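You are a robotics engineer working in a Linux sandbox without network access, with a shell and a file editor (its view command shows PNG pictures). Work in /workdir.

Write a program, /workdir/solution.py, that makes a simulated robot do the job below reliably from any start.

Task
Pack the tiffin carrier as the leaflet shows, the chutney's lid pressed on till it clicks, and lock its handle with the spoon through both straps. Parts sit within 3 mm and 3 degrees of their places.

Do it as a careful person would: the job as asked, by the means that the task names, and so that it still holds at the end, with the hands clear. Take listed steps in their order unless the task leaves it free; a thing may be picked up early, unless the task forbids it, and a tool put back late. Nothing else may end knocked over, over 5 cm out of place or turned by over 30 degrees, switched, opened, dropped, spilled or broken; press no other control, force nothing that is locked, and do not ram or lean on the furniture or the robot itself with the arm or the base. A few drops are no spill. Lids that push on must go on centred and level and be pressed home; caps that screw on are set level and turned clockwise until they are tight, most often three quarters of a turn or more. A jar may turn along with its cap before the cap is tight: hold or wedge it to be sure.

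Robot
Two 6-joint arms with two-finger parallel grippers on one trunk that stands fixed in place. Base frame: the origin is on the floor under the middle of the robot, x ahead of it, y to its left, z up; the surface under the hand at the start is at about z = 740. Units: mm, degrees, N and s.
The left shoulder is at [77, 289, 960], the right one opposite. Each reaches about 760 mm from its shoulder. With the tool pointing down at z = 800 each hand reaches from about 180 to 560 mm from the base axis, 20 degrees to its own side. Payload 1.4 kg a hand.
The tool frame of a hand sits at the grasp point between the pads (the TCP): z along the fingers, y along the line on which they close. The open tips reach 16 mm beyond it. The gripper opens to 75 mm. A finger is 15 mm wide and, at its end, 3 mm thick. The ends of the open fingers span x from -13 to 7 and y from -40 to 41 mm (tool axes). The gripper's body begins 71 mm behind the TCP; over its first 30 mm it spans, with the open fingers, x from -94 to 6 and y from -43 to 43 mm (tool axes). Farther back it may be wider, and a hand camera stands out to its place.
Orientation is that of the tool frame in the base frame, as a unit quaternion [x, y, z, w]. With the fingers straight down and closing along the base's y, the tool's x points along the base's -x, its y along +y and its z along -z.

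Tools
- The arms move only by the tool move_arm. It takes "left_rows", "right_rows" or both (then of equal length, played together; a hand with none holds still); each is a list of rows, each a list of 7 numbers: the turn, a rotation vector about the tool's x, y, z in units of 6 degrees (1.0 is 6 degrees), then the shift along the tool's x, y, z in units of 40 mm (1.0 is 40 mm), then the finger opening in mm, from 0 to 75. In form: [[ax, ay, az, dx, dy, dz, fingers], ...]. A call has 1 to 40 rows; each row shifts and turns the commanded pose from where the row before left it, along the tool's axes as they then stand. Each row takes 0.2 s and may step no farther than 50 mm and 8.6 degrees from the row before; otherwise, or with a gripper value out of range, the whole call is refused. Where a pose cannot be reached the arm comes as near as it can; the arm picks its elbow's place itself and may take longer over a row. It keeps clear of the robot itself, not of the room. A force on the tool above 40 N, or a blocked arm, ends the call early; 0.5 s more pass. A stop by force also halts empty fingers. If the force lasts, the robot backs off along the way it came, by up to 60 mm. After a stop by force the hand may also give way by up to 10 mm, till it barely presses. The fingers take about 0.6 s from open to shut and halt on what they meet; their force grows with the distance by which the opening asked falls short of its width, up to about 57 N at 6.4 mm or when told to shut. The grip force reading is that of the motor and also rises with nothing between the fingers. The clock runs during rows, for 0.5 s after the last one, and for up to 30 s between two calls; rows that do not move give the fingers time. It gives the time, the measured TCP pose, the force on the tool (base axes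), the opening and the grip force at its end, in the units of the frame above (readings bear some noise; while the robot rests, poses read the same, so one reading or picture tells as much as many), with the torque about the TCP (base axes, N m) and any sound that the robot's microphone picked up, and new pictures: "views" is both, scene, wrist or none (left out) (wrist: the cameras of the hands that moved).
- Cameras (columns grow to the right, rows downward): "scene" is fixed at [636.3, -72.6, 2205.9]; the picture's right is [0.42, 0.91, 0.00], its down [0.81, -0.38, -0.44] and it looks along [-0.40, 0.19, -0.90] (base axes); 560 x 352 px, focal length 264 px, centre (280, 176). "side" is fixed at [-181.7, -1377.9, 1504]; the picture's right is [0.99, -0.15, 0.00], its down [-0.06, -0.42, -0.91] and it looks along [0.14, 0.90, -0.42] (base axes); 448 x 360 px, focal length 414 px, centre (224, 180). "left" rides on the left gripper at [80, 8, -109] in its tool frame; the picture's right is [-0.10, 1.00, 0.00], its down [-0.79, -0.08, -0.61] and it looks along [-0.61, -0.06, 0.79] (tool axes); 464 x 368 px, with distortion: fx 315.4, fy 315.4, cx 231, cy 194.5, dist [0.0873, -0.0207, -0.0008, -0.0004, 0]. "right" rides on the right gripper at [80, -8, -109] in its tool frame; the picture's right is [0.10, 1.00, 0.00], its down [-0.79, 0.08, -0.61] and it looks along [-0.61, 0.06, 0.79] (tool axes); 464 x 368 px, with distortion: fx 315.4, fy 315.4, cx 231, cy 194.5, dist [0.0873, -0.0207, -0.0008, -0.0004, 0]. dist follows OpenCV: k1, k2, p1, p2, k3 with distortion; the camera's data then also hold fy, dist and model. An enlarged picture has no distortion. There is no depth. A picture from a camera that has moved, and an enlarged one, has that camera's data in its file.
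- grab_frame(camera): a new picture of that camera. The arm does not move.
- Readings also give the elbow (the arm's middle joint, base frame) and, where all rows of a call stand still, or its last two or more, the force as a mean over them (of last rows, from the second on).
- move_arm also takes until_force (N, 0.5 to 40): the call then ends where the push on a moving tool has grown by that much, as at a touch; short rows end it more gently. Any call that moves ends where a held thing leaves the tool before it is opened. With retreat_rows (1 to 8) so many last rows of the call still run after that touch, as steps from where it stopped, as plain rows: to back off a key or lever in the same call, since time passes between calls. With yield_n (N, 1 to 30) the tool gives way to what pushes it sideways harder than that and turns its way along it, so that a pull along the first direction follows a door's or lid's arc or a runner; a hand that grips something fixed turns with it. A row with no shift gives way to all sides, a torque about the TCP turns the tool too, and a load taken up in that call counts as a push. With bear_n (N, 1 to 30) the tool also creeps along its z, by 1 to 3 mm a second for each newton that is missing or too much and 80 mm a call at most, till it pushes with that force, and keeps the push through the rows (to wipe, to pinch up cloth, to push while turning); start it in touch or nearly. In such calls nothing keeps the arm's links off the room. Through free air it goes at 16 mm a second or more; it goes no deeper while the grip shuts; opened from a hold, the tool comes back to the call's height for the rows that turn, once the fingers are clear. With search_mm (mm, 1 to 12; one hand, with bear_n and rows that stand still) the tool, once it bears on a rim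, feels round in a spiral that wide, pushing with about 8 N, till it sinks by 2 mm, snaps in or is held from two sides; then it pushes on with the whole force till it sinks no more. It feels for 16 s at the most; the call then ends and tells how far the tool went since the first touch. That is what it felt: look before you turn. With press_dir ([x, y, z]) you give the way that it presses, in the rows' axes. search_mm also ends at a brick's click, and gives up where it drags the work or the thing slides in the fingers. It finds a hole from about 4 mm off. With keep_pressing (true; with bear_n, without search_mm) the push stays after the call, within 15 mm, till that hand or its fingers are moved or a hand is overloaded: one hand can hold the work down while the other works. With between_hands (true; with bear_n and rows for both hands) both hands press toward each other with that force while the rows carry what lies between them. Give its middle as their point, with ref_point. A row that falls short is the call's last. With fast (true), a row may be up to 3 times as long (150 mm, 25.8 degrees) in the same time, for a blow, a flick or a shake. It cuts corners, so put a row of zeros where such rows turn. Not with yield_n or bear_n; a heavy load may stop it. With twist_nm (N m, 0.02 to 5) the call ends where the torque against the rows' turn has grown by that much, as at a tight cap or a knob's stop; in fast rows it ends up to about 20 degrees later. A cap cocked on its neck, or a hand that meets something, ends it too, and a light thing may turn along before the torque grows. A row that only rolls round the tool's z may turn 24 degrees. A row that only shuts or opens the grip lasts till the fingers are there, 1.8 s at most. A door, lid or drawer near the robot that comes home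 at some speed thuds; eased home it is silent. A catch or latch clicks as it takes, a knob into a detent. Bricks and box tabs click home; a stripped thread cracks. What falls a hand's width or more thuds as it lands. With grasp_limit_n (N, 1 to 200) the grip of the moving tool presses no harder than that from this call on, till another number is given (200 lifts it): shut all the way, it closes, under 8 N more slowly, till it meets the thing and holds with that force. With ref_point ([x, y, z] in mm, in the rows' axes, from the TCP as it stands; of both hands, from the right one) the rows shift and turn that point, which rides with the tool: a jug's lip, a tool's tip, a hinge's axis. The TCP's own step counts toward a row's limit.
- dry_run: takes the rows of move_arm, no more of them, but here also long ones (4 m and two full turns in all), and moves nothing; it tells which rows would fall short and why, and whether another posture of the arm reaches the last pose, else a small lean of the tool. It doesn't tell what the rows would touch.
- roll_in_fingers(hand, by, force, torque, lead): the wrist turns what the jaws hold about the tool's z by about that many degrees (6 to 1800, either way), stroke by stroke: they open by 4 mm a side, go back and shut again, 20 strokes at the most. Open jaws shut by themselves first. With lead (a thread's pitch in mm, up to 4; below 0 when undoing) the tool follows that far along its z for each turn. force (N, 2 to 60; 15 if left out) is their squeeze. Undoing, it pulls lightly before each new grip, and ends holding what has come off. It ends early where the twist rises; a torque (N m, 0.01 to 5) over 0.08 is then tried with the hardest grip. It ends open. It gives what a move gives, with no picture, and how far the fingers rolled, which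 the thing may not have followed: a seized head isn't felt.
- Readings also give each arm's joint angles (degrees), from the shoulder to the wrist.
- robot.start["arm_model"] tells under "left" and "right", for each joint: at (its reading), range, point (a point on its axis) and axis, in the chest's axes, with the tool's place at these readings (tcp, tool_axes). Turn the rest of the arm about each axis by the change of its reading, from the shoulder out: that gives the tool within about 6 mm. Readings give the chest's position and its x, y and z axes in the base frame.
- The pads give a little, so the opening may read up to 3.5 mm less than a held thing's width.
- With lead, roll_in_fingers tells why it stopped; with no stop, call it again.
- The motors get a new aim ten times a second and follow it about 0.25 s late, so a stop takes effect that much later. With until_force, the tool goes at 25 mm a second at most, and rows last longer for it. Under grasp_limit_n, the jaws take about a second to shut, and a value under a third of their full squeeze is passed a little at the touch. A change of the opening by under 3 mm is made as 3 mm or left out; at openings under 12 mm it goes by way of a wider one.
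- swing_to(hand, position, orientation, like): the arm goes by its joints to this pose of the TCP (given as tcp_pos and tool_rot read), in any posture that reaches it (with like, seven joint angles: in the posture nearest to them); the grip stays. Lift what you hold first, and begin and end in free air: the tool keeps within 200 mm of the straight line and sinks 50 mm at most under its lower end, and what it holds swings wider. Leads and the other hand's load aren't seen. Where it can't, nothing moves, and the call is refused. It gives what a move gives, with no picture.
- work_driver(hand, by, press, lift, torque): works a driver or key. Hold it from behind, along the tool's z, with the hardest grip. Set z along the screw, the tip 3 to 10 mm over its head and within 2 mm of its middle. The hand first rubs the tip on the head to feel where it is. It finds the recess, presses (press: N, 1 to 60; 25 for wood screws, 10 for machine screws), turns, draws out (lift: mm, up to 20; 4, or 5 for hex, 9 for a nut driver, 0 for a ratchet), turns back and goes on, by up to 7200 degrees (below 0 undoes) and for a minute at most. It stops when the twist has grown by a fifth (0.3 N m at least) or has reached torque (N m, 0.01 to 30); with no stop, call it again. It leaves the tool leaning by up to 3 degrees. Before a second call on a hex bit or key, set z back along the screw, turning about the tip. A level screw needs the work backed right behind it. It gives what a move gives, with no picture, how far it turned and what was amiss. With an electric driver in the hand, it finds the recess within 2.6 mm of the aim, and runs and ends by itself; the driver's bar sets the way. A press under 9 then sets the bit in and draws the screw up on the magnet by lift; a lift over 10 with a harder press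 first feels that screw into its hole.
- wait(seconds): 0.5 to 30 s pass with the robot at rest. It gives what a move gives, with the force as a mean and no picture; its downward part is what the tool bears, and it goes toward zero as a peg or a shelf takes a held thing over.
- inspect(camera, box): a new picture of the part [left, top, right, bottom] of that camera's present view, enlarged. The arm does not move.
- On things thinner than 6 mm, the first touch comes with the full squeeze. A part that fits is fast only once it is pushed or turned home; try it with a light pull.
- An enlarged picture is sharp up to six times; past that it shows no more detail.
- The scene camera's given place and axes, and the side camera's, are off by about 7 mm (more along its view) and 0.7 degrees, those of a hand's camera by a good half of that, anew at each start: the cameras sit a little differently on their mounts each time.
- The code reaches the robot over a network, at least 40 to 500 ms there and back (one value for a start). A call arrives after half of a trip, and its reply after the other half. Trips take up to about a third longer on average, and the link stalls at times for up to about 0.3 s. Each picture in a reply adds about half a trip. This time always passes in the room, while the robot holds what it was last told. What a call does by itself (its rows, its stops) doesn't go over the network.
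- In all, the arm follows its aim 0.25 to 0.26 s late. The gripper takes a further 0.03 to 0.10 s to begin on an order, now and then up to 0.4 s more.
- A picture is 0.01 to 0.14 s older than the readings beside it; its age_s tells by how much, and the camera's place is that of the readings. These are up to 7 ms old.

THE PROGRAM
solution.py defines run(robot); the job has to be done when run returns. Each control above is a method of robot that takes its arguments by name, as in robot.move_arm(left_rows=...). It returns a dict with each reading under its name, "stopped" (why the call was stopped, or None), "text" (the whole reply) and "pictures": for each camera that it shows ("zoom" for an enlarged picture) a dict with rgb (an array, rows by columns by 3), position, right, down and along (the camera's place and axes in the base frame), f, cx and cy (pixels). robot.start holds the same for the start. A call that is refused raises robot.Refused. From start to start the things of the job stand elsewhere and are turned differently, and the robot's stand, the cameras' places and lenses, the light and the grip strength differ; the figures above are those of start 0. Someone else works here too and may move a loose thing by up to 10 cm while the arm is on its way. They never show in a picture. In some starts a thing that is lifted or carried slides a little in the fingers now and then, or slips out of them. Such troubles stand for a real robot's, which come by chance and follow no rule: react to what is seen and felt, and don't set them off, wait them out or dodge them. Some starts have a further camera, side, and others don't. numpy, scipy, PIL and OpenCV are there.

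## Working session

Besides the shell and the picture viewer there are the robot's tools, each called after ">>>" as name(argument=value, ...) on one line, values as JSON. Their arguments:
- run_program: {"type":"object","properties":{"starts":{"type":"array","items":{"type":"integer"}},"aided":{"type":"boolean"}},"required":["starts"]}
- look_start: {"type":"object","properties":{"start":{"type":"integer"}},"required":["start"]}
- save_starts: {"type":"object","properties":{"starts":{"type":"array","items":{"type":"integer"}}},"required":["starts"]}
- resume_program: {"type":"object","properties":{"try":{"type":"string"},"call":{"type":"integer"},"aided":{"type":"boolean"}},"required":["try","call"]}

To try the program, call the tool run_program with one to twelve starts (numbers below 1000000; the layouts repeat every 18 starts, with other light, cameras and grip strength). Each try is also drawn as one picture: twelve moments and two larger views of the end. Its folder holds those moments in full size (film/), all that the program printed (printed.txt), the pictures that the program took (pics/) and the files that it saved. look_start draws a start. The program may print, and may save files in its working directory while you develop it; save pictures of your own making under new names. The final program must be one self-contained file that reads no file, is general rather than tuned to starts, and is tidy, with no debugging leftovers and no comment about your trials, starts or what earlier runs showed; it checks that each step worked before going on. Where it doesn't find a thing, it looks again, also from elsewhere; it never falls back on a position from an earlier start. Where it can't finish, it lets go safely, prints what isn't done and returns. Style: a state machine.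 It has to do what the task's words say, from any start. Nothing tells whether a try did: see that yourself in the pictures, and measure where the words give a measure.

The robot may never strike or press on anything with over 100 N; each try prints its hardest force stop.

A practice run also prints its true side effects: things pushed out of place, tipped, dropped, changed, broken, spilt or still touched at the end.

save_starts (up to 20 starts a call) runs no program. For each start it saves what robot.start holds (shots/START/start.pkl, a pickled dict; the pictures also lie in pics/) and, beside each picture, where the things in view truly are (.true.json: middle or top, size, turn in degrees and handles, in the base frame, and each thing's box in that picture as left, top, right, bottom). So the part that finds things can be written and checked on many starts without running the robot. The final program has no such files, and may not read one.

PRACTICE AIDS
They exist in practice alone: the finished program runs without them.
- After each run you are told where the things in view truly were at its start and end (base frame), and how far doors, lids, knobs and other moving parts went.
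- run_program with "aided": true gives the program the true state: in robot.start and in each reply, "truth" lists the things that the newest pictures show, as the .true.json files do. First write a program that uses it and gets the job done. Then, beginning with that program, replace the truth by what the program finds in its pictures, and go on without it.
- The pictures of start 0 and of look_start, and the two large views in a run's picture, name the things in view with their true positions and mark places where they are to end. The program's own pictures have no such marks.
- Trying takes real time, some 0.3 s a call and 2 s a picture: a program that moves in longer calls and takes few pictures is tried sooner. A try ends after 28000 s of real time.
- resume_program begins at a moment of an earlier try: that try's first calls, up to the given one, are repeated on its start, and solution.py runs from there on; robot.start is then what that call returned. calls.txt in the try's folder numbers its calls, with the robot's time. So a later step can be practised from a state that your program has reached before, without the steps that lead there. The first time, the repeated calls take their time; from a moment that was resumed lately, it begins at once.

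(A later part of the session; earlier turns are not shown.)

```bash
cd /workdir; cat src/k_packer.py
```

```text
# ----------------------------------------------------------------------------------------------
# The job
# ----------------------------------------------------------------------------------------------

class Step(NamedTuple):
    """A part's place on the last part of some shape, with x along the spoon toward its bowl."""
    shape: Shape
    base: Shape
    offset: tuple


LEAFLET = [
    Step(TIN, FRAME, (0, 0, 3)),
    *(Step(PADDU, TIN, (x, y, 5)) for y in (-22.6, 22.6) for x in (-22.9, 22.9)),
    Step(TIN, TIN, (0, 0, 42)),
    *(Step(IDLI, TIN, (x, y, 5)) for x, y in ((-25.7, -14.8), (25.7, -14.8), (0, 29.7))),
    Step(TIN, TIN, (0, 0, 42)),
    Step(CUP, TIN, (0, 18, 5)),
    *(Step(LADDU, TIN, (x, -24, 5)) for x in (-24, 24)),
    Step(CAP, CUP, (0, 0, 19.5)),
    Step(LID, TIN, (0, 0, 42)),
    Step(HANDLE, FRAME, (0, 0, 146)),
    Step(SPOON, FRAME, (0, 0, 150)),
]
CUP_STEP, CAP_STEP = ([step.shape for step in LEAFLET].index(shape) for shape in (CUP, CAP))
KIT = {FRAME: 1, TIN: 3, LID: 1, HANDLE: 1, REST: 1, SPOON: 1, CUP: 1, CAP: 1, PADDU: 4, LADDU: 2, IDLI: 3}
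MOST_SETBACKS = 8     # at one step
MOST_PLACINGS = 5     # of a part that lies only a little off its place
HOVER = 8.0           # height over its place at which a part is lined up
SPOON_TIP = np.array([-90, 0, 1.5])


class Packer:
    """The state machine. Each state is a method that returns the next one."""

    def __init__(self, robot):
        self.robot, self.arms = robot, [Arm(robot, side) for side in ("left", "right")]
        self.room = Room(self.arms)
        self.planner = Planner(self.room)
        self.packed, self.misses, self.missing, self.survey_views = {}, {}, [], []
        self.number, self.move, self.direct, self.goal, self.way = 0, None, True, None, None
        self.setbacks, self.placings, self.relays = Counter(), Counter(), Counter()
        self.clicked, self.unchecked = False, None

    # The carrier

    def base(self, number):
        earlier = [self.room.frame] + [self.packed[n] for n in sorted(self.packed) if n < number]
        return [thing for thing in earlier if thing.shape is LEAFLET[number].base][-1]

    def place(self, number):
        """A part's place; halfway between where its base and the frame would have it."""
        frame, base = self.room.frame.pose, self.base(number)
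        middle = base.pose[:3, 3] + (frame - base.pose)[:3, 3] * [0.5, 0.5, 0]
        if base.shape is CUP:
            middle = (self.place(CUP_STEP) if self.clicked else base.pose)[:3, 3]
        return pose(frame[:3, :3], middle) @ shift(*LEAFLET[number].offset)

    def target(self):
        """Where the present part is let go. Fingers have no room beside food that is all the way down."""
        return shift(z=HOVER * LEAFLET[self.number].shape.soft) @ self.place(self.number)

    def miss(self, number, part):
        """How far a part is off its place. What matters most for one that nests is that it is all the way down."""
        x, y, z = (part.pose - self.place(number))[:3, 3]
        off = (0.75 * x, 0.75 * y, 1.3 * z) if part.shape in (TIN, LID) else (x, y, max(abs(z) - 1.5, 0))
        return max(length(np.array(off)), 1.2 * tilt_of(part.pose))

    def slides(self, shape):
        """Whether nothing guides a part into its place. The lid, once pressed on, moves with its cup."""
        return shape in CONTENTS and (shape is not CAP or self.clicked)

    def parts(self):
        return [self.room.frame, *self.packed.values()]

    def top(self):
        """The uppermost of frame, tins and lid."""
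        return max((part for part in self.parts() if part.shape in (FRAME, TIN, LID)), key=lambda part: part.pose[2, 3])

    def shift_carrier(self, change):
        for thing in [thing for thing in self.room.things if self.room.on_carrier(thing.pose)]:
            thing.pose = change @ thing.pose

    def carrier_shift(self, view, turned_by):
        """How far from where it is thought to be a view shows the carrier."""
        part = self.top() if LEAFLET[self.number].shape in CONTENTS or view.arm.held else self.room.frame
        seen = Thing(part.shape, part.pose)
        try:
            refit(self.room, seen, [view], [2.5, 2.5, 1, 0, 0, turned_by * (part.shape is FRAME)], original=part)
        except Lost:
            raise Lost(self.room.frame) from None
        return shift(*(seen.pose - part.pose)[:3, 3])

    def align(self, views, turned_by):
        """Corrects where views were taken from, so that they agree about the carrier."""
        for view in views:
            back = inverse(self.carrier_shift(view, turned_by))
            view.pose, view.hand = back @ view.pose, back @ view.hand

    def measure_carrier(self, views):
        """Takes the carrier to stand where the first view shows it."""
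        change = self.carrier_shift(views[0], turned_by=1.5)
        self.shift_carrier(change)
        self.align(views[1:], turned_by=1.5)
        if LEAFLET[self.number].shape not in CONTENTS or length(change[:3, 3]) > 4:
            refit(self.room, self.room.frame, views, [0.7, 0.7, 0, 0, 0, 1.5])

    def landmarks(self):
        """The points of the carrier that matter for the present step."""
        shape, top = LEAFLET[self.number].shape, self.top()
        rim = transform(top.pose, 60 * around(24) + top.shape.rings[-1][3] * EZ)
        straps = transform(self.room.frame.pose, grid([-63.5, 63.5], [-11, 11], np.linspace(150, FRAME.top, 6)))
        return np.vstack([rim, straps]) if shape not in CONTENTS else rim

    # States

    def run(self):
        state = self.survey
        while state:
            state = self.step(state)

    def step(self, state):
        try:
            return state()
        except (Setback, self.robot.Refused) as setback:
            print("Setback:", setback)
            self.setbacks[self.number] += 1
            if isinstance(setback, Lost):
                self.forget(setback.thing)
            if state in (self.fetch, self.nudge, self.lower):
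                self.planner.failed.append((self.way if state == self.lower else self.move.to_thing)[-1])
            return self.recover if self.setbacks[self.number] < 2 * MOST_SETBACKS else self.give_up

    def survey(self):
        """Calibrates the arms and finds everything on the table."""
        room, views = self.room, self.survey_views
        views += room.tour(with_leaflet=True)
        calibration = Calibration(self.arms, views)
        calibration.solve()
        for arm in self.arms:
            arm.table_colour = table_colour([view for view in views if view.arm is arm])
        things = []
        for shape, count in KIT.items():
            things += find(shape, views, things, count, near=things[0].pose[:3, 3] if things and shape is not TIN else None)
            if not things:
                raise Setback("the frame is not to be seen")
        level = levelling(things)
        for arm in self.arms:
            arm.levelling = level
        room.fixtures[1] = find_leaflet(calibration.points, room.rng)
        room.add([Thing(t.shape, upright(transform(level, t.pose[:3, 3]), heading_of(t.pose[:3, 0]))) for t in things])
        room.frame, room.floor, room.bare = room.things[0], TABLE_Z, bare_spots(views, room.things)
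        self.missing = [(shape, None) for shape, count in KIT.items() if shape is not REST
                        for _ in range(count - sum(thing.shape is shape for thing in things))]
        views.clear()
        return self.orient

    def orient(self):
        """Settles from which of its two like sides the carrier is to take the spoon."""
        def ease_of(at):
            place, spoon = at @ shift(*LEAFLET[-1].offset), Thing(SPOON, at)
            back = self.room.way_off(SPOON, place)
            return max(self.planner.placings(arm, [spoon], GRIPS[SPOON], place, back)[0].max() for arm in self.arms) - 1.5 * at[1, 0]

        self.room.frame.pose = max(turned(FRAME, self.room.frame.pose, 180), key=ease_of)
        return self.choose

    def choose(self):
        """Plans the move for the first step that is not done; of like food, the nearest place comes first."""
        room, waiting = self.room, [n for n in range(len(LEAFLET)) if n not in self.packed]
        if self.missing or self.unchecked:
            return self.search if self.missing else self.check
        room.park()
        if CAP_STEP in self.packed and not self.clicked:
            return self.press
        if not waiting:
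            return self.report
        shape = LEAFLET[waiting[0]].shape
        alike = itertools.takewhile(lambda n: LEAFLET[n].shape is shape, waiting)
        self.number = min(alike, key=lambda n: self.place(n)[0, 3])
        place, loose = self.target(), [thing for thing in room.things if thing.shape is shape and thing not in self.parts()]
        nearest = min(loose, key=lambda thing: length((thing.pose - place)[:3, 3]))
        self.misses[self.number] = self.miss(self.number, nearest)
        again, close = room.on_carrier(nearest.pose), self.misses[self.number] < 9
        if close and self.slides(shape):
            self.move, self.direct = self.planner.nudging(nearest), True
            if self.move:
                return self.nudge
        self.move, self.direct = self.planner.plan([nearest] if again else loose, place, not again and self.relays[self.number] < 2)
        if not self.move and close:
            self.packed[self.number] = nearest
            return self.choose
        if not self.move:
            raise Lost(nearest)
        self.way = self.move.to_place
        self.goal = place if self.direct else self.way[-1] @ inverse(self.move.grasp)
        return self.fetch

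    def fetch(self):
        """Picks the thing up and looks how it lies in the hand."""
        room, arm = self.room, self.move.arm
        seize(room, self.move)
        if not room.on_carrier(arm.held.pose):
            arm.glide(shift(z=15) @ arm.pose, step=5)
        leave(arm)
        look_in_hand(room, arm, scales=(0.5, 1, 3))
        return self.sight if self.direct else self.bring

    def nudge(self):
        """Shifts a part that lies a little off its place, without taking it out of its tin."""
        arm, thing = self.move.arm, self.move.thing
        x, y, _ = (self.place(self.number) - thing.pose)[:3, 3]
        self.placings[self.number] += 1
        seize(self.room, self.move)
        point = arm.grasp[:3, 3]
        goal = shift(*thing.pose[:3, 3] + [x, y, 2] - transform(arm.pose, point)) @ arm.pose
        arm.settle(goal, 0.5, point, loose=EZ)
        return self.release

    def sight(self):
        """Measures the carrier with the hand that is about to put something on it."""
        room, arm, points = self.room, self.move.arm, self.landmarks()
        room.park()
        if arm.held.shape is SPOON:
            view, = room.views_of(points, FROM_ABOVE)
            room.park()
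        else:
            room.travel(arm, room.sighting(arm, self.target() @ inverse(self.goal) @ self.way[0], points))
            view = arm.look_at(points)
        self.measure_carrier([view])
        if arm.held.shape is CAP:
            refit(room, self.base(self.number), [view], [1.5, 1.5, 0.3, 0, 0, 0])
        change, self.goal = self.target() @ inverse(self.goal), self.target()
        moved = length(twist_between(self.way[-1], change @ self.way[-1])) > 6
        self.way = self.planner.onward(arm, self.goal) if moved else [change @ tool for tool in self.way]
        return self.bring if self.way else self.put_aside

    def put_aside(self):
        """Finds a bare spot for the held thing."""
        arm, self.direct = self.move.arm, False
        for self.goal in self.planner.relay_spots(self.room.loads(), arm):
            self.way = self.planner.onward(arm, self.goal)
            if self.way:
                return self.bring
        raise Setback("there is no spot for the %s" % arm.held.shape.name)

    def bring(self):
        """Brings the held thing to where its straight way into its place begins."""
        room, arm = self.room, self.move.arm
        enter(room, arm, self.way[:-1])
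        threading = self.direct and arm.held.shape is SPOON
        if threading:
            self.watch()
        else:
            look_in_hand(room, arm, scales=(0.3, 1, 3))
        if length(twist_between(self.way[-1], hand_for(arm, self.goal, self.way[-1]))) > 6:
            raise Setback("the %s has slid in the fingers" % arm.held.shape.name)
        return self.thread if threading else self.lower

    def watch(self):
        """Measures with the other hand's camera how the held thing lies to the carrier."""
        room, (thing,) = self.room, self.room.loads()
        points = np.vstack([self.landmarks(), thinned(thing.skin, 24)])
        if thing.shape is SPOON:
            points = transform(thing.pose, grid(np.r_[-120:-60:10, -60:101:40], [-8, 8], [4, 14]))
        views = room.views_of(points, FROM_ABOVE, FROM_ABOVE if thing.shape in CONTENTS else FROM_BESIDE)
        self.measure_load(views, np.repeat([1.5, 0 if thing.shape.soft else 1.5], 3))
        room.park()

    def measure_load(self, views, spread, **options):
        self.align(views, turned_by=0.3)
        refit_load(self.room, self.move.arm, views, spread, **options)

    def lower(self):
        """Lowers the held thing to its place, lining it up just above. Food goes as far down as there
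        is room for the fingers."""
        room, arm = self.room, self.move.arm
        shape, point, rise = arm.held.shape, arm.grasp[:3, 3], (self.way[-2] - self.way[-1])[2, 3]

        def hand_at(height):
            return shift(z=height) @ hand_for(arm, self.target() if self.direct else self.goal, self.way[-1])

        hover, into_tin = HOVER + 6 * (shape is CAP), self.direct and shape in CONTENTS
        if into_tin and shape.soft:
            heights = np.arange(2 - HOVER, 1)
            gaps = room.clearance(np.array([hand_at(height) for height in heights]), arm.grip.release)
            hover = heights[np.minimum(gaps, 2.5).argmax()]
        arm.way_back[-1] = hand_at(rise)
        watched = self.placings[self.number] or grazing((self.way[-1] @ arm.mount)[:3, 3], self.way[-1][:3, 3])
        if self.direct and watched:
            self.watch()
        self.placings[self.number] += self.direct
        arm.glide(hand_at(rise - 6))
        arm.settle(hand_at(rise - 6), 0.8, point, loose=EZ)
        if not arm.creep(hand_at(hover), 20, 1.1, point):
            raise Setback("the %s is held up" % shape.name)
        if into_tin and not watched:
            self.measure_carrier([arm.look_at(self.landmarks())])
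        arm.settle(hand_at(hover), 0.5, point, tries=10, loose=EZ)
        if not (into_tin and shape.soft):
            arm.creep(hand_at(0 if shape.soft else -1.5), 20, 1, point, tries=1)
        return self.release

    def release(self):
        """Opens the fingers and draws them straight up, away from what they held."""
        arm, (thing,) = self.move.arm, self.room.loads()
        level = (self.place(self.number) if self.direct else self.goal)[2, 3]
        thing.pose = upright([*transform(thing.pose, thing.shape.middle * EZ)[:2], level], heading_of(thing.pose[:3, 0]))
        self.room.things.append(thing)
        arm.held, self.unchecked = None, thing if self.direct else None
        self.relays[self.number] += not self.direct
        rise = 40 if thing.shape is SPOON else (arm.way_back[-1] - arm.pose)[2, 3]
        arm.way_back[0 if thing.shape is SPOON else -1:] = [shift(z=rise) @ arm.pose]
        arm.fingers(arm.grip.release)
        leave(arm)
        arm.fingers(75)
        if thing.shape is SPOON and not self.direct:
            self.forget(thing)
        return self.choose

    def thread(self):
        """Pushes the spoon through the straps' holes. It keeps sagging in the fingers, so the other
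        hand watches its tip all the way into each hole."""
        room, arm = self.room, self.move.arm

        def advance(tip_x, height=3.0):
            goal = self.target() @ shift(tip_x - SPOON_TIP[0], 0, height) @ inverse(arm.grasp)
            return arm.creep(goal, 20, 1.0, transform(arm.grasp, SPOON_TIP))

        def line_up(tip_x, points, aligned):
            for _ in range(6):
                advance(tip_x)
                view = room.look(aligned.arm, points)
                view.pose, view.hand = aligned.pose, aligned.hand
                refit_load(room, arm, [view], [0.3, 0.3, 0.3, 0.1, 0.6, 0.1], scales=[1], least=0.5)
                tip = transform(inverse(self.target()) @ arm.pose @ arm.grasp, SPOON_TIP)
                if np.all(np.abs(tip - [tip_x, 0, SPOON_TIP[2] + 3]) < [2.5, 2, 1.2]):
                    break

        self.placings[self.number] += 1
        for face, stops in ((64.8, (16, 4)), (-62.2, (10, 4))):
            points = transform(self.target(), grid(face + np.arange(-10, 31, 8), [-13, 0, 13], [7]))
            for _ in range(4):
                advance(face + stops[0])
                views = room.views_of(points, FROM_ABOVE, FROM_BESIDE)
                self.measure_load(views, [1, 0.5, 0.5, 0.5, 1.2, 0.5], least=0.6)
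                for stop in stops:
                    line_up(face + stop, points, views[-1])
                if advance(face - 6):
                    break
            else:
                raise Setback("the spoon is held up")
            room.park()
        advance(SPOON_TIP[0], 1.5)
        arm.settle(shift(z=1) @ self.target() @ inverse(arm.grasp), 0.7, tries=6)
        return self.release

    def press(self):
        """Presses on the middle of the chutney's lid, harder and harder, until it clicks."""
        room, cap = self.room, self.packed[CAP_STEP]
        arm, way = self.planner.pressing(cap)
        if not way:
            raise Setback("no hand can press on the chutney's lid")
        planned = cap.pose
        arm.fingers(0, 10)
        enter(room, arm, way[:-1])
        refit(room, cap, [arm.look_at(cap.skin)], [1.5, 1.5, 1, 0, 0, 0])
        touch = cap.pose @ inverse(planned) @ way[-1]
        point = transform(inverse(touch) @ cap.pose, CAP.top * EZ)
        arm.creep(shift(z=6) @ touch, 30, 0.8, point, tries=8)
        arm.glide(touch, step=3)
        rest, self.unchecked = arm.q, self.packed.pop(CAP_STEP)
        for force in range(4, 38, 3):
            arm.bear(rest, point, -force * EZ)
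            self.clicked = any(sound in arm.reply["text"] for sound in ("click", "snap"))
            if self.clicked:
                break
        arm.bear(rest, point, 0 * EZ)
        leave(arm)
        arm.fingers(75)
        if not self.clicked:
            raise Setback("the chutney's lid has not clicked")
        return self.check

    def check(self):
        """Looks where the thing has come to lie, and whether those beside it still are in their places."""
        room, thing = self.room, self.unchecked
        parts = {n: t for n, t in self.packed.items() if thing.shape in CONTENTS and t.pose[2, 3] > self.top().pose[2, 3]}
        parts[self.number] = thing
        tops = [thinned(t.skin[t.shape.skin[:, 2] > 0.7 * t.shape.top], 12) for t in parts.values()]
        views = room.views_of(np.vstack([self.landmarks(), *tops]), FROM_ABOVE, FROM_ABOVE)
        self.measure_carrier(views)
        for part in reversed(parts.values()):
            tilt = 0 if part.shape.soft else 1.5
            seen = refit(room, part, views, [2, 2, 1.5, tilt, tilt, 0 if part.shape in ROUND else 1.5])
            if part is thing and not seen:
                raise Setback("the %s is hidden" % thing.shape.name)
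        self.packed[self.number], self.unchecked = thing, None
        for number, part in parts.items():
            placings, fresh = self.placings[number], part is thing and self.slides(part.shape)
            allowed = 6 if placings >= MOST_PLACINGS else 1.45 + 0.15 * placings if fresh else 2.3
            self.misses[number] = 0 if part.shape is CUP and thing.shape is CAP else self.miss(number, part)
            if self.misses[number] > allowed:
                del self.packed[number]
        return self.choose

    def forget(self, thing):
        """Notes that a thing has to be looked for."""
        if thing in self.room.things:
            self.missing += [(thing.shape, thing.pose[:3, 3])] * (thing.shape is not REST)
            if thing is not self.room.frame:
                self.room.things.remove(thing)
                self.packed = {number: part for number, part in self.packed.items() if part is not thing}
                self.unchecked = None if thing is self.unchecked else self.unchecked

    def recover(self):
        """Backs the hands out, sees what they still hold, and takes the job up again."""
        for arm in self.arms:
            if arm.held:
                arm.fingers(arm.opening, arm.grip.force)
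                if not arm.grip.holds(arm):
                    self.missing.append((arm.held.shape, transform(arm.pose, arm.grasp[:3, 3])))
                    arm.fingers(arm.grip.release)
                    arm.held = None
            leave(arm)
            if not arm.held and arm.opening < 75:
                arm.fingers(75)
        count = self.setbacks[self.number]
        if self.room.loads():
            if self.missing:
                return self.search
            self.goal = self.target()
            self.way = self.direct and count % 3 and count < MOST_SETBACKS and self.planner.onward(self.move.arm, self.goal)
            return self.sight if self.way else self.put_aside
        if count >= MOST_SETBACKS:
            return self.give_up
        return self.survey if not self.room.frame else self.choose if count % 3 else self.review

    def review(self):
        """Looks over the whole table for loose things that are no longer where they were."""
        room = self.room
        with room.keeping_above(TIN.top):
            views = room.tour(with_leaflet=False)
        for thing in [thing for thing in room.things if not room.on_carrier(thing.pose)]:
            try:
                refit(room, thing, best_views(views, thing, 6), [2, 2, 1, 0, 0, 0 if thing.shape in ROUND else 1.5])
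            except Lost:
                self.forget(thing)
        return self.choose

    def look_around(self, spot, radius, shape):
        """Views of the surroundings of a spot, from well above whatever may stand there, and their area."""
        with self.room.keeping_above(max(shape.top, TIN.top)):
            views = self.room.views_of(np.r_[spot[:2], TABLE_Z + shape.top / 2] + radius * around(16), *[FROM_ABOVE] * 3)
        return views, spot[:2] + np.array([[-1], [1]]) * (radius + shape.radius + 40)

    def search(self):
        """Looks for a thing around where it last was, then all over the table, then at what resembles it."""
        room, (shape, last), levels = self.room, self.missing[-1], [self.place(self.number)[2, 3]]
        if shape is FRAME:
            return self.search_carrier

        def near(spot):
            views, area = self.look_around(spot, 110, shape)
            return find(shape, views, room.things, 1, area, None if shape is TIN else room.frame.middle, levels)

        found = last is not None and near(last)
        if not found:
            with room.keeping_above(TIN.top):
                views = room.tour(with_leaflet=False)
            for _, guess in likely_poses(shape, views, room.things, WHOLE_TABLE, levels)[:5]:
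                found = found or near(transform(guess, shape.middle))
        if not found:
            raise Setback("the %s is not to be seen" % shape.name)
        room.add(found)
        self.missing.pop()
        unmoved = last is not None and length(found[0].pose[:3, 3] - last) < 8 and not room.on_carrier(found[0].pose)
        return self.recover if room.loads() else self.review if unmoved and self.setbacks[self.number] else self.choose

    def search_carrier(self):
        room, top, old = self.room, self.top(), self.room.frame.pose
        views, area = self.look_around(room.frame.middle, 130, FRAME)
        others = [thing for thing in room.things if not room.on_carrier(thing.pose)]
        new = find_carrier((top.pose - old)[2, 3] + top.shape.rings[-1][3], views, others, area)
        if new is None:
            raise Setback("the carrier is not to be seen")
        self.shift_carrier(max(turned(FRAME, new, 180), key=lambda at: at[:3, 0] @ old[:3, 0]) @ inverse(old))
        self.missing.pop()
        return self.recover if room.loads() else self.choose

    def give_up(self):
        """Sets down what a hand still holds, right below where it is."""
        for arm in self.arms:
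            if arm.held:
                raised, height = arm.pose, self.room.loads()[0].skin[:, 2].min() - TABLE_Z
                with suppress(Setback, self.robot.Refused):
                    arm.creep(shift(z=-height) @ raised, 10, 3, tries=0)
                with suppress(Setback, self.robot.Refused):
                    arm.fingers(arm.grip.approach)
                    arm.glide(raised)
                arm.held = None
        return self.report

    def report(self):
        undone = [step.shape.name + (" off its place" if number in self.packed else " not packed")
                  for number, step in enumerate(LEAFLET) if number not in self.packed or self.misses[number] > 3]
        undone += ["chutney lid not pressed on"] * (not self.clicked)
        print("Not done: " + ", ".join(undone) if undone else "The carrier is packed and locked.")


def run(robot):
    Packer(robot).run()
```

```bash
cd /workdir; cat src/i_plan.py src/j_hands.py
```

```text
# ----------------------------------------------------------------------------------------------
# Planning how a thing is taken up and put down
# ----------------------------------------------------------------------------------------------

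class Grip:
    """The ways in which a shape can be held: the hand's poses on it, each with a cost.

    The point of the thing lies between the pads at one of some spots, the best first: x and z in the
    hand's axes. The openings are those on the way in, for holding and on the way out. slack is how far
    the thing may lie off its pose in the hand's axes. The fingers stay above the floor."""

    def __init__(self, point, spots, width, openings, slack, force=200, headings=(0,), rolls=(0,), roll_cost=1.0, floor=0.5):
        self.approach, self.hold, self.release = openings
        self.width, self.force, self.slack = width, force, slack
        *angles, rank = grid(headings, np.arange(-25, 46, 5), rolls, range(len(spots))).T
        x, z = np.transpose(spots)[:, rank.astype(int)]
        grasps = pose(hand_rotation(*angles), point) @ pose(at=-np.c_[x, 0 * x, z])
        costs = ((angles[1] - 10) / 45) ** 2 + roll_cost * (angles[2] / 20) ** 2 + rank
        free = transform(grasps, finger_corners(self.approach).reshape(-1, 3))[..., 2].min(1) > floor
        self.grasps, self.costs = grasps[free], costs[free]

    def holds(self, arm):
        return max(1, self.width - 8.3) < arm.width < self.width + 2.5 and arm.squeeze > 1.2


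BY_WALL, ACROSS, AS_BALL = (1.2, 0.3, 1.2, 0.5, 1, 0), (1, 0.2, 1, 0.5, 1.5, 0), (1.2, 0, 1.2, 0, 0, 0)
# Food is held at the opening at which it is squeezed with about 4 N.
GRIPS = {
    TIN: Grip((0, 58.6, 39), [(-3.6, 7)], 2.8, (24, 0, 13), BY_WALL, headings=(0, 180)),
    LID: Grip((0, 58.6, 13.5), [(-1.6, 12)], 2.8, (24, 0, 13), BY_WALL, headings=(0, 180)),
    PADDU: Grip((0, 0, 13), [(-1.5, 11)], 40, (51, 34.3, 42), AS_BALL, rolls=np.arange(-15, 16, 5)),
    IDLI: Grip((0, 0, 10), [(-1.5, 11)], 46, (56, 42, 48), AS_BALL, rolls=np.arange(-8, 9, 4), roll_cost=6),
    LADDU: Grip((0, 0, 15), [(-2, 10)], 34, (46, 31.5, 36.5), AS_BALL, rolls=np.arange(-15, 16, 5)),
    CUP: Grip((0, 0, 20), [(-3.2, 8)], 44, (58, 35, 51), ACROSS, force=15),
    CAP: Grip((0, 0, 8), [(-1.4, 12.5)], 48, (62, 39, 55), ACROSS, force=12),
    HANDLE: Grip((0, 0, 38), [(-4, 6)], 18, (40, 9, 32), (1, 0.3, 1, 1.5, 1, 0.4), rolls=np.arange(-60, 61, 10), roll_cost=0.15),
    SPOON: Grip((100.5, 0, 2), [(-2.5, 9), (-2, 11)], 28, (44, 19, 38), (1, 0.3, 1, 2, 2, 2),
                headings=(0, 180), rolls=(-8, -4, 0, 4, 8), roll_cost=4, floor=-12),
}
# A spoon that lies too far off to be taken by its bowl is first brought nearer by its shaft.
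RELAY_GRIPS = {**GRIPS, SPOON: Grip((28, 0, 1.5), [(-2, 10.5)], 8, (20, 0, 18), (1, 0.3, 1, 6, 2, 1), force=15,
                                    headings=(0, 180), rolls=np.arange(-40, 41, 4), roll_cost=0.5, floor=-13)}
SPOON_RELEASE = 9  # height of its shaft over the table at which a spoon is let go
NO_WAY = -99.0
MOST_BRUSH = 1.8   # how far a finger may push a loose thing aside, where there is no better way


class Move(NamedTuple):
    """A thing's way to a place. The hand's poses lead from free air to the thing and to the place."""
    arm: Arm
    thing: Thing
    grip: Grip
    opening: float
    grasp: np.ndarray
    to_thing: list
    to_place: list
    merit: float


def turned(shape, at, step):
    """The poses in which a shape would look the same."""
    yaws = np.arange(0, 360, step if shape in ROUND else 360 if shape is SPOON else 180)
    return at @ upright(np.zeros(3), yaws)


class Planner:
    """Chooses arm, grasp and heading so that the hand is within reach and clear at both ends."""

    def __init__(self, room):
        self.room, self.failed = room, []

    def merits(self, arm, tools, opening, back, without):
        """How good poses of the hand are, from 0 downward."""
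        flat, merits = tools.reshape(-1, 4, 4), np.full(tools.shape[:-2], NO_WAY)
        q = arm.joints_for(np.array([flat, shift(*back) @ flat]), rounds=2)
        margins = arm.chain.margin(q).min(0)
        tips = transform(flat, finger_corners(opening)[:, 0].reshape(-1, 3))[..., 2].min(1)
        index = np.flatnonzero((margins > 0.5) & (tips > TABLE_Z - 1))
        if len(index):
            bulk = hand_points(opening)
            lowest = transform(flat[index], bulk[bulk[:, 2] < -30])[..., 2].min(1) - TABLE_Z
            gaps = np.min([self.room.clearance(flat[index], opening, without), lowest - 10,
                           self.room.elbow_room(arm, q[0, index], opening) - 15], axis=0)
            merits.flat[index] = np.where(gaps > -MOST_BRUSH, -12 * np.exp(-gaps / 2.5) - 3 * np.exp(-margins[index] / 2), NO_WAY)
        for failed in self.failed:
            merits -= 4 * np.exp(-np.sum(((tools - failed) / [0.7, 0.7, 0.7, 25]) ** 2, (-2, -1)))
        return merits

    def way_out(self, arm, tool, opening, first, without, held=None):
        """Poses that lead from free air to a pose of the hand, ending with a first step backward."""
        raised = shift(*first) @ tool
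        needed = min(4.5, self.room.clearance(tool[None], opening, without)[0] - 0.7)
        if self.room.clearance(pose(at=np.outer(np.linspace(0, 1, 13), first)) @ tool, opening, without).min() < needed:
            return None
        homeward = unit((arm.chain.points[0] - tool[:3, 3]) * [1, 1, 0])
        for way in (EZ, -tool[:3, 2], unit(EZ + 0.5 * homeward), unit(EZ + tool[:3, 0]), unit(EZ + 2 * homeward)):
            tools = pose(at=np.outer(np.arange(0, 180, 6), way)) @ raised
            gaps = self.room.clearance(tools, opening, without, held, 20)
            q = arm.joints_for(tools)
            passable = (gaps > needed) & (arm.chain.margin(q) > 0) & (self.room.elbow_room(arm, q, opening, held) > 12)
            free = np.flatnonzero(np.logical_and.accumulate(passable) & (gaps > 16))
            if len(free):
                return [tools[free[0]]] * bool(free[0]) + [raised, tool]
        return None

    def way_to(self, arm, tools, costs, opening, back, without=None):
        """The merit of the best of some poses of the hand, and the way there, if any."""
        merits = self.merits(arm, tools, opening, back, without) - costs
        held = arm.held and Thing(arm.held.shape, arm.grasp)
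        for i in np.argsort(-merits, axis=None)[:30]:
            way = merits.flat[i] > NO_WAY and self.way_out(arm, tools.reshape(-1, 4, 4)[i], opening, back, without, held)
            if way:
                return merits.flat[i], way
        return NO_WAY, None

    def onward(self, arm, place):
        """A way to a place for the thing in a hand, held as it is."""
        shape = arm.held.shape
        tools = turned(shape, place, 5) @ inverse(arm.grasp)
        return self.way_to(arm, tools, 0, arm.grip.release, self.room.way_off(shape, place))[1]

    def way_for_either(self, tools, costs, opening, back, thing):
        """The better arm for one of some poses on a thing, and its way there."""
        options = [(*self.way_to(arm, tools, costs, opening, back, thing), arm) for arm in self.room.arms]
        _, way, arm = max(options, key=lambda option: option[0])
        return arm, way

    def pressing(self, thing):
        """An arm and a way, if any, that bring a corner of the shut fingertips onto the middle of a thing's top."""
        angles = grid(np.arange(0, 360, 10), np.arange(-20, 31, 5))
        corners = np.outer(np.sign(angles[:, 1]), 5 * EX) + FINGER[0, 0] * EZ
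        tools = pose(hand_rotation(*angles.T), transform(thing.pose, thing.shape.top * EZ)) @ pose(at=-corners)
        return self.way_for_either(tools, (angles[:, 1] / 20) ** 2, 0, 30 * EZ, thing)

    def nudging(self, thing):
        """A move, if any, that takes hold of a thing in a tin; higher up than usual where there is little room."""
        grip, rises = GRIPS[thing.shape], np.array([1, 3.5])[:, None, None]
        tools = pose(at=rises[..., None] * EZ) @ turned(thing.shape, thing.pose, 10) @ grip.grasps[:, None]
        slant = 1 - unit(transform(tools, self.room.arms[0].mount[:3, 3]) - tools[..., :3, 3])[..., 2]
        arm, way = self.way_for_either(tools, grip.costs[:, None] + 0.6 * rises + 4 * slant, grip.release, LIFT, thing)
        return way and Move(arm, thing, grip, grip.release, inverse(thing.pose) @ way[-1], way, way, 0)

    def placings(self, arm, things, grip, place, back):
        """Merits and poses of the hand with one of the things at a place, by grasp and heading."""
        gone = things[0] if len(things) == 1 else None
        tools = turned(things[0].shape, place, 5) @ grip.grasps[:, None]
        return self.merits(arm, tools, grip.release, back, gone) - grip.costs[:, None], tools

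    def takings(self, arm, thing, grip, at, wanted, opening):
        """Merits and poses of the hand on a thing that stands somewhere, for the wanted grasps."""
        tools = turned(thing.shape, at, 10) @ grip.grasps[:, None]
        merits = np.full(tools.shape[:2], NO_WAY)
        merits[wanted] = self.merits(arm, tools[wanted], opening, 60 * EZ, thing)
        return merits, tools

    def move(self, arm, thing, grip, placings, back, snug):
        """The best way for an arm to bring a thing to its place, if any. Snug fingers open no wider than they must."""
        (placing, at_place), opening = placings, grip.release if snug else grip.approach
        taking, at_thing = self.takings(arm, thing, grip, thing.pose, placing.max(1) > NO_WAY, opening + 4 * (not snug))
        for _ in range(40):
            totals = taking.max(1) + placing.max(1)
            i = totals.argmax()
            if totals[i] <= NO_WAY:
                break
            j, k = taking[i].argmax(), placing[i].argmax()
            backward = 65 * unit(EZ - 2 * at_thing[i, j, :3, 2])
            if self.room.on_carrier(thing.pose):
                backward = self.room.way_off(thing.shape, thing.pose)
            held = Thing(thing.shape, inverse(grip.grasps[i]))
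            to_thing = self.way_out(arm, at_thing[i, j], opening, backward, thing, held if snug else None)
            to_place = self.way_out(arm, at_place[i, k], grip.release, back, thing, held)
            if to_thing and to_place:
                return Move(arm, thing, grip, opening, grip.grasps[i], to_thing, to_place, totals[i] - 3 * snug)
            (placing if to_thing else taking)[i, k if to_thing else j] = NO_WAY
        return None

    def best_move(self, things, grip, placings, back):
        moves, roomy = [], max(merits.max() for merits, _ in placings.values()) - 5
        for snug in (True,) if self.room.on_carrier(things[0].pose) else (False, True):
            moves += filter(None, [self.move(arm, thing, grip, placings[arm], back, snug) for arm in placings for thing in things])
            if any(move.merit > roomy for move in moves):
                break
        return max(moves, key=lambda move: move.merit, default=None)

    def plan(self, things, place, may_relay):
        """A move of one of the things to the place or, where that is much better, to a bare spot
        from which a hand can take it there. Also tells which of the two it is."""
        shape = things[0].shape
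        grip, relay_grip, back = GRIPS[shape], RELAY_GRIPS[shape], self.room.way_off(shape, place)
        placings = {arm: self.placings(arm, things, grip, place, back) for arm in self.room.arms}
        direct = self.best_move(things, grip, placings, back)
        best, to_beat = direct, direct.merit + 2 if direct else NO_WAY
        if not may_relay or max(merits.max() for merits, _ in placings.values()) <= to_beat:
            return direct, True
        second = max(placings, key=lambda arm: placings[arm][0].max())
        onward = placings[second][0].max(1)
        for spot in self.relay_spots(things, second):
            taking = self.takings(second, things[0], grip, spot, onward > onward.max() - 2, grip.approach + 4)[0]
            rest = (taking.max(1) + onward).max()
            if rest > to_beat:
                at_spot = {arm: self.placings(arm, things, relay_grip, spot, LIFT) for arm in placings}
                move = self.best_move(things, relay_grip, at_spot, LIFT)
                if move and move.merit + rest > to_beat:
                    best, to_beat = move, move.merit + rest + 1
        return best, best is direct

    def relay_spots(self, things, second):
        """Bare spots that lie well for the arm nearest to the things and for a second arm."""
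        shape, (spots, flat) = things[0].shape, self.room.bare
        first = min(self.room.arms, key=lambda arm: min(length(t.middle - arm.chain.points[0]) for t in things))
        free = np.minimum(flat + 12, gap_to(self.room.things, spots + 8 * EZ, 200))
        room = free - (shape.radius if shape in ROUND else 30)
        reaches = [length((spots - arm.chain.points[0])[:, :2]) for arm in (first, second)]
        costs = np.abs(reaches[0] - 400) ** 2 + 1.5 * np.abs(reaches[1] - 360) ** 2 - 200 * np.minimum(room, 60)
        costs[(room < 18) | (edge_risk(spots) > 2)] = np.inf
        for _ in range(10):
            if np.isfinite(costs.min()):
                spot = spots[costs.argmin()]
                costs[length(spots - spot) < 55] = np.inf
                for yaw in [0] if shape in ROUND else range(0, 360 if shape is SPOON else 180, 30):
                    at = upright(spot + SPOON_RELEASE * EZ * (shape is SPOON), yaw)
                    footprint = transform(at, thinned(shape.skin, 60))[:, None, :2]
                    if (free - length(footprint - spots[:, :2])).max(1).min() > 16:
                        yield at


# ----------------------------------------------------------------------------------------------
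# Taking things up and putting them down, by the sight of the hand that does it
# ----------------------------------------------------------------------------------------------

class Lost(Setback):
    """A thing is not where it was."""

    def __init__(self, thing):
        super().__init__("the %s is not where it was" % thing.shape.name)
        self.thing = thing


def grazing(eye, point):
    """Whether an eye is too low over a point to tell how far away it is."""
    return unit(eye - point)[2] < 0.56


def refit(room, thing, views, spread, axes=None, original=None, scales=(1, 3), least=0.72):
    """Measures a thing's pose anew, close to where it is thought to be. False if it is hidden."""
    others, fits = [other for other in room.things + room.loads() if other not in (thing, original)], []
    for scale in scales:
        fits.append(Fit(thing.shape, thing.pose, views, scale * np.array(spread), others, axes))
        if fits[0].seen < 0.11:
            return False
        if fits[-1].support > 0.85:
            break
    fit = fits[np.argmax([fit.support * (fit.seen >= 0.11) - 0.05 * i for i, fit in enumerate(fits)])]
    if fit.support < least:
        raise Lost(thing)
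    eye = views[0].pose[:3, 3]
    unsure = unit(eye - thing.middle) * (len(views) == 1 and not spread[3] and grazing(eye, thing.middle))
    thing.pose = shift(*unsure * (unsure @ (thing.pose - fit.pose)[:3, 3])) @ fit.pose
    return True


def enter(room, arm, way):
    """Brings the hand through free air to the first of some poses and then along the others."""
    room.travel(arm, arm.joints_for(way[0]))
    arm.way_back = way[:1]
    for tool in way[1:]:
        arm.glide(tool)
        arm.way_back.append(tool)


def leave(arm):
    """Takes the hand back into free air by the way it came."""
    if arm.way_back:
        arm.creep(arm.way_back.pop(), 30, 2.5, tries=1)
    while arm.way_back:
        arm.glide(arm.way_back.pop(), step=10)


def seize(room, move):
    """Closes a hand on a thing, looking at it twice on the way."""
    arm, thing, grip = move.arm, move.thing, move.grip
    *way, tool = move.to_thing
    arm.fingers(move.opening)
    enter(room, arm, way)
    planned, back = thing.pose, unit((way[-1] - tool)[:3, 3])
    for distance in (30, 0):
        refit(room, thing, [arm.look_at(thing.skin)], [2.5, 2.5, 0.7, 0, 0, 0 if thing.shape in ROUND else 1.5])
        change = thing.pose @ inverse(planned)
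        if length((change @ tool - tool)[:3, 3]) > 7:
            raise Setback("the %s has moved" % thing.shape.name)
        arm.way_back[-1], goal = change @ way[-1], change @ tool
        if not arm.creep(shift(*distance * back) @ goal, 16 + distance, 1.0, tries=4):
            raise Lost(thing)
    arm.settle(goal, 1.1, tries=5)
    arm.fingers(grip.hold, grip.force)
    if not grip.holds(arm):
        arm.fingers(move.opening)
        raise Lost(thing)
    arm.held, arm.grip = thing, grip
    arm.grasp = shift(*(inverse(arm.pose) @ goal)[:3, 3] * [1, 0, 1]) @ inverse(move.grasp)
    room.things.remove(thing)


def refit_load(room, arm, views, spread, **options):
    """Measures how the held thing lies between the pads, along which it may slide and turn."""
    shape = arm.held.shape
    squeezed = [[middle, (radii[0], arm.width / 2 + 0.4, radii[2])] for middle, radii in shape.balls]
    thing = Thing(Shape(shape.name, balls=squeezed, soft=True) if shape.soft else shape, arm.pose @ arm.grasp)
    refit(room, thing, views, spread, arm.pose, arm.held, **options)
    arm.grasp = inverse(arm.pose) @ thing.pose


def look_in_hand(room, arm, scales):
    view = arm.look_at(transform(arm.pose @ arm.grasp, arm.held.shape.skin))
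    refit_load(room, arm, [view], arm.grip.slack, scales=scales)


def hand_for(arm, place, planned):
    """The hand's pose that puts the held thing at a place, turned as planned as far as it may be."""
    shape, as_planned = arm.held.shape, planned @ arm.grasp
    if shape.soft:
        return shift(*transform(place, shape.middle) - transform(as_planned, shape.middle)) @ planned
    alike = turned_like(place, as_planned)
    if shape not in ROUND:
        alike = place @ upright(np.zeros(3), 180.0 * (place[:3, 0] @ as_planned[:3, 0] < 0))
    return alike @ inverse(arm.grasp)
```

```bash
cd /workdir; awk '$1>=140 && $1<=275' runs/044_start26/trace.txt | cut -c1-150 | grep -v "^[0-9]* settle"
```

```text
158 -- release 47 443
159 fingers l (13,) 12.9 0.0
167 fingers l (75,) 74.7 0.0
167 -- choose 47 443
167 -- check 47 443
171 F6 frame [55] [455.1 80.3 738.9] d [2 1 -0.3 0 0 1.2] sup 0.96 seen 0.67 [0.3 0.2 0.5 0 0 0.2]
171 F7 frame [56] [454 80.9 739.] d [-1.2 0.6 0.1 0 0 1.4] sup 0.99 seen 0.72 [0.2 0.7 0.5 0 0 0.1]
171 F8 frame [55, 56] [455.1 80.3 738.9] d [0 0 0 0 0 1.3] sup 0.97 seen 1.40 [0.2 0.1 0 0 0 0.1]
171 F9 tin [55, 56] [454 80.9 742.2] d [-1.2 0.8 0.3 0.4 -0.2 0.] sup 0.99 seen 1.52 [0.2 0.2 0.3 0.3 0.4 0.]
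171 == PLACED [-0.5 -1.2 0.3] t0.4 
171 -- choose 51 443
173 == MOVE 2 paddu l 30,0,-10 17,0,-10 m-2.2 
174 fingers l (51,) 50.7 0.0
176 F10 paddu [57] [315.5 -13.6 745.3] d [0.4 0.1 0.5 0 0 0.] sup 1.00 seen 1.00 [0.3 0.1 0.6 0 0 0.]
180 F11 paddu [58] [315 -14.2 745.5] d [-0.5 -0.6 0.1 0 0 0.] sup 1.00 seen 1.00 [0.3 0.1 0.5 0 0 0.]
187 !! move_arm stopped in row 3 (left hand): the held thing left the tool; the commanded pose is now the measured one ['stopped in row 3 (left hand):
188 fingers l (34.3, 200) 34.4 0.7
189 fingers l (51,) 51.4 0.1
189 !! Setback: the paddu is not where it was
189 -- recover 53 443
193 fingers l (75,) 75.1 0.1
193 -- choose 53 443
193 -- search 53 443
199 F12 paddu [60, 61, 59] [314.7 -14.3 745.2] d [-0.3 -1.3 -2 0 0 -0.] sup 0.95 seen 3.00 [0.2 0.2 0.2 0 0 0.]
199 F13 paddu [60, 61, 59] [314.7 -14.2 745.1] d [2.7 -1.2 3.1 0 0 -0.] sup 0.94 seen 3.00 [0.2 0.2 0.2 0 0 0.]
199 -- review 57 443
254 F14 tin [70, 65, 66, 67, 64, 73] [521 522.2 740.5] d [0.5 0.2 0.1 0 0 -0.] sup 0.95 seen 4.08 [0.3 0.4 0.6 0 0 0.]
254 F15 tin [63, 62, 72, 87, 64, 71] [283.1 253.1 739.2] d [0.4 0.9 -0.2 0 0 -0.] sup 0.94 seen 3.14 [0.3 0.2 0.5 0 0 0.]
254 F16 lid [66, 67, 68, 65, 87, 82] [487.1 282.4 741.9] d [0.5 0.7 -0.9 0 0 -0.] sup 0.97 seen 4.41 [0.4 0.4 0.6 0 0 0.]
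254 F17 handle [64, 70, 66, 67, 65, 87] [691.1 375.3 738.5] d [0 0.4 -0.1 0 0 0.2] sup 0.99 seen 4.49 [0.6 0.3 0.6 0 0 0.4]
254 F18 spoon rest [69, 78, 77, 79, 68, 80] [605.3 -71.2 740.2] d [-0.3 -0.3 0 0 0 -0.5] sup 0.91 seen 4.76 [0.6 0.4 0.8 0 0 0.5]
254 F19 spoon [78, 77, 79, 68, 80, 69] [614.7 -64.2 754.7] d [-0.2 -0.1 -0.4 0 0 0.1] sup 1.00 seen 4.90 [0.5 0.7 0.8 0 0 0.2]
254 F20 chutney cup [72, 87, 71, 63, 82, 62] [307.7 136.2 738.6] d [0.3 0.2 -0.7 0 0 0.] sup 0.89 seen 4.17 [0.3 0.3 0.6 0 0 0.]
254 F21 chutney lid [87, 72, 68, 71, 82, 81] [318.9 61.4 740.3] d [0.2 0.4 -0.4 0 0 -0.] sup 0.95 seen 4.38 [0.4 0.3 0.6 0 0 0.]
254 F22 paddu [69, 74, 68, 86, 80, 82] [616.2 138.2 739.2] d [0.5 0.3 -0.7 0 0 -0.] sup 0.93 seen 5.27 [0.5 0.4 0.7 0 0 0.]
254 F23 paddu [78, 77, 79, 80, 84, 68] [546.5 -242.4 739.9] d [-0.1 -0.2 -0.3 0 0 -0.] sup 0.99 seen 6.00 [0.5 0.5 0.7 0 0 0.]
254 F24 paddu [82, 81, 86, 78, 77, 79] [304 -154.9 746.6] d [-0.7 -0.2 1.3 0 0 -0.] sup 1.00 seen 4.89 [0.3 0.3 0.6 0 0 0.]
254 F25 laddu [78, 77, 79, 80, 68, 84] [639.9 -226.4 740.3] d [-0.2 -0.1 0 0 0 -0.] sup 1.00 seen 6.00 [0.6 0.5 0.7 0 0 0.]
254 F26 laddu [78, 77, 79, 86, 81, 72] [459.4 -144 744.9] d [-0.5 -0.8 0.4 0 0 0.] sup 1.00 seen 5.69 [0.4 0.4 0.7 0 0 0.]
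254 F27 idli [78, 77, 79, 80, 86, 75] [463.5 -213.9 745.2] d [-0.6 -0.8 0.5 0 0 0.] sup 1.00 seen 5.61 [0.4 0.4 0.7 0 0 0.]
254 F28 idli [78, 77, 81, 79, 86, 82] [379.2 -143.1 746.] d [-0.8 -0.5 1 0 0 0.] sup 1.00 seen 5.62 [0.3 0.3 0.6 0 0 0.]
254 F29 idli [69, 68, 80, 79, 81, 87] [461 -32.3 744.4] d [-0.1 0 0.1 0 0 0.] sup 1.00 seen 5.47 [0.4 0.3 0.6 0 0 0.]
254 F30 paddu [81, 82, 68, 72, 86, 87] [315.5 -14.2 744.4] d [0.8 0.1 -0.8 0 0 0.] sup 0.98 seen 5.70 [0.4 0.4 0.6 0 0 0.]
254 -- choose 64 443
254 == MOVE 2 paddu l -150,0,-10 17,0,-10 m-2.2 
255 fingers l (51,) 51.1 0.0
257 F31 paddu [88] [314.4 -15.5 744.4] d [-1.2 -1.3 0 0 0 -0.] sup 0.78 seen 1.00 [0.3 0.1 0.6 0 0 0.]
257 F32 paddu [88] [314.4 -15.5 744.4] d [-1.2 -1.3 0 0 0 -0.] sup 0.78 seen 1.00 [0.5 0.1 0.9 0 0 0.]
261 F33 paddu [89] [314.4 -15.9 744.5] d [0 -0.4 0.1 0 0 -0.] sup 0.89 seen 1.00 [0.3 0.1 0.5 0 0 0.]
268 fingers l (34.3, 200) 34.0 0.0
269 fingers l (51,) 51.1 0.0
269 !! Setback: the paddu is not where it was
269 -- recover 66 443
273 fingers l (75,) 75.1 0.0
273 -- choose 66 443
273 -- search 66 443
```

```bash
cd /workdir; grep -n -A12 "^GRIPS" dev/src041/i_plan.py; grep -n -B1 -A14 "def fingers" dev/src041/c_arm.py; grep -n "fingers(" dev/src041/j_hands.py; for r in runs/039* runs/040* runs/041*; do echo $r; grep -E "fingers . \([0-9.]+, [2-5]\)" $r/trace.txt | awk '{printf "%s %s%s %s %s | ", $1,$4,$5,$6,$7}'; echo; done
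```

```text
26:GRIPS = {
27-    TIN: Grip((0, 58.6, 39), (-3.6, 7), (2.8, 24, 13), 200, BY_WALL, headings=(0, 180)),
28-    LID: Grip((0, 58.6, 13.5), (-1.6, 12), (2.8, 24, 13), 200, BY_WALL, headings=(0, 180)),
29-    PADDU: Grip((0, 0, 13), (-1.5, 11), (40, 51, 42), 3, AS_BALL, rolls=np.arange(-15, 16, 5)),
30-    IDLI: Grip((0, 0, 10), (-1.5, 11), (46, 56, 48), 3, AS_BALL, rolls=np.arange(-8, 9, 4), roll_cost=6),
31-    LADDU: Grip((0, 0, 15), (-2, 10), (34, 46, 36.5), 2, AS_BALL, rolls=np.arange(-15, 16, 5)),
32-    CUP: Grip((0, 0, 20), (-3.2, 8), (44, 58, 51), 15, ACROSS),
33-    CAP: Grip((0, 0, 8), (-1.4, 12.5), (48, 62, 55), 12, ACROSS),
34-    HANDLE: Grip((0, 0, 38), (-4, 6), (18, 40, 32), 200, (1, 0.3, 1, 1.5, 1, 0.4), rolls=np.arange(-60, 61, 10), roll_cost=0.15),
35-    SPOON: Grip((100.5, 0, 2), (-2, 11), (28, 44, 38), 200, (1, 0.3, 1, 2, 2, 2), headings=(0, 180),
36-                rolls=np.arange(-20, 21, 5), floor=-12),
37-}
38-NO_WAY = -99.0
263-
264:    def fingers(self, opening, force=200):
265-        """Moves the fingers, with the joints' springs let down so that friction holds the arm still."""
266-        self.opening = float(np.clip(opening, 0, 75))
267-        for _ in range(3):
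268-            rest = self.q + self.load / 2 * self.sag(self.q)
269-            with suppress(Setback):
270-                self.send(in_rows(self.chain, np.array([self.aim] + 5 * [rest])), grasp_limit_n=force)
271-                break
272-        self.load = self.doubt[12] = self.doubt[:, 12] = 0.0
273-        self.doubt[12, 12] = 1.0
274-
275-    # Camera
276-
277-    def look(self):
278-        return View(self, self.robot.grab_frame(camera=self.side)["pictures"][self.side])
57:    arm.fingers(move.opening)
69:    arm.fingers(grip.width - 9, grip.force)
71:        arm.fingers(move.opening)
runs/039_start1
203 (31,2) 36.6 2.1 | 244 (31,2) 36.3 1.8 | 295 (31,2) 36.0 2.1 | 317 (31.0,2) 36.0 2.0 | 373 (31,2) 36.3 1.7 | 398 (31.0,2) 31.0 1.5 | 432 (31,2) 36.3 1.7 | 492 (31,2) 34.7 3.6 | 548 (31,2) 36.0 1.4 | 666 (37,2) 44.3 1.6 | 713 (37,2) 43.7 5.0 | 757 (37,2) 44.0 2.4 | 916 (25,2) 31.6 5.6 | 977 (25,2) 31.3 6.1 | 
runs/039_start2
209 (31,2) 36.5 1.6 | 261 (31,2) 35.3 1.8 | 308 (31,2) 36.5 1.8 | 377 (31,2) 36.5 1.8 | 445 (31,2) 32.3 5.1 | 502 (31,2) 36.5 2.0 | 546 (31,2) 31.2 6.1 | 571 (31,2) 35.3 1.0 | 664 (37,2) 44.5 2.0 | 720 (37,2) 41.8 5.1 | 778 (37,2) 43.7 4.8 | 819 (37,2) 43.3 3.0 | 869 (37,2) 44.5 1.7 | 871 (37.0,2) 36.5 0.1 | 894 (37,2) 42.2 6.5 | 1161 (25,2) 30.8 4.6 | 1204 (25,2) 31.2 3.7 | 
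runs/039_start5
245 (31,2) 32.2 5.6 | 287 (31,2) 36.4 1.8 | 327 (31,2) 36.1 1.1 | 
runs/039_start6
172 (31,2) 32.9 3.7 | 234 (31,2) 34.4 3.4 | 305 (31,2) 36.3 1.0 | 363 (31,2) 32.9 3.8 | 414 (31,2) 34.7 3.2 | 477 (31,2) 36.0 1.3 | 528 (31,2) 35.6 1.4 | 556 (31.0,2) 31.0 0.0 | 585 (31,2) 34.4 3.3 | 662 (31,2) 34.4 3.2 | 774 (37,2) 43.4 2.0 | 814 (37,2) 41.9 4.8 | 860 (37,2) 43.7 3.7 | 895 (37,2) 43.1 2.3 | 948 (37,2) 42.8 1.2 | 1007 (37,2) 44.3 1.6 | 1200 (25,2) 30.7 5.4 | 1241 (25,2) 31.0 5.2 | 
runs/040_start2
210 (31,3) 35.3 6.2 | 254 (31,3) 35.3 5.8 | 295 (31,3) 35.0 6.0 | 308 (31.0,3) 34.6 3.1 | 320 (31.0,3) 34.6 3.4 | 358 (31,3) 35.3 1.4 | 449 (37,3) 43.7 4.0 | 486 (37,3) 43.7 3.7 | 523 (37,3) 41.8 5.2 | 
runs/041_start21
173 (31,3) 34.8 4.1 | 216 (31,3) 33.4 7.5 | 270 (31,3) 33.1 11.6 | 272 (31.0,3) 32.1 5.1 | 318 (31,3) 31.3 6.7 | 424 (31,3) 33.0 5.1 | 456 (31,3) 34.1 8.8 | 498 (31,3) 32.1 5.5 | 586 (37,3) 43.4 2.4 | 633 (37,3) 42.2 5.9 | 674 (37,3) 42.2 5.3 | 821 (25,2) 31.1 11.6 | 875 (25,2) 31.7 5.6 | 918 (25,2) 31.6 4.8 | 
runs/041_start22
177 (31,3) 36.4 1.5 | 215 (31,3) 36.4 1.8 | 238 (31,3) 36.0 2.5 | 294 (31,3) 32.8 10.5 | 318 (31,3) 34.9 3.6 | 348 (31,3) 36.4 1.8 | 392 (31,3) 36.4 2.5 | 420 (31,3) 35.3 6.0 | 484 (31,3) 36.4 1.7 | 516 (31,3) 32.8 6.7 | 587 (37,3) 43.6 3.0 | 616 (37,3) 41.4 6.0 | 653 (37,3) 41.8 4.4 | 681 (37,3) 42.1 6.2 | 713 (37,3) 43.6 3.2 | 751 (37,3) 44.3 2.5 | 775 (37,3) 41.8 3.8 | 910 (25,2) 31.3 6.4 | 957 (25,2) 32.0 3.8 | 
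runs/041_start29
175 (31,3) 35.6 11.9 | 214 (31,3) 33.8 8.0 | 264 (31,3) 33.8 8.5 | 297 (31,3) 35.6 6.7 | 341 (31,3) 35.6 2.2 | 447 (37,3) 43.2 1.9 | 498 (37,3) 42.5 5.3 | 545 (37,3) 41.8 4.0 | 588 (37,3) 41.8 4.1 | 710 (25,2) 32.0 4.5 | 744 (25,2) 31.7 4.7 | 782 (25,2) 31.3 6.8 | 
```

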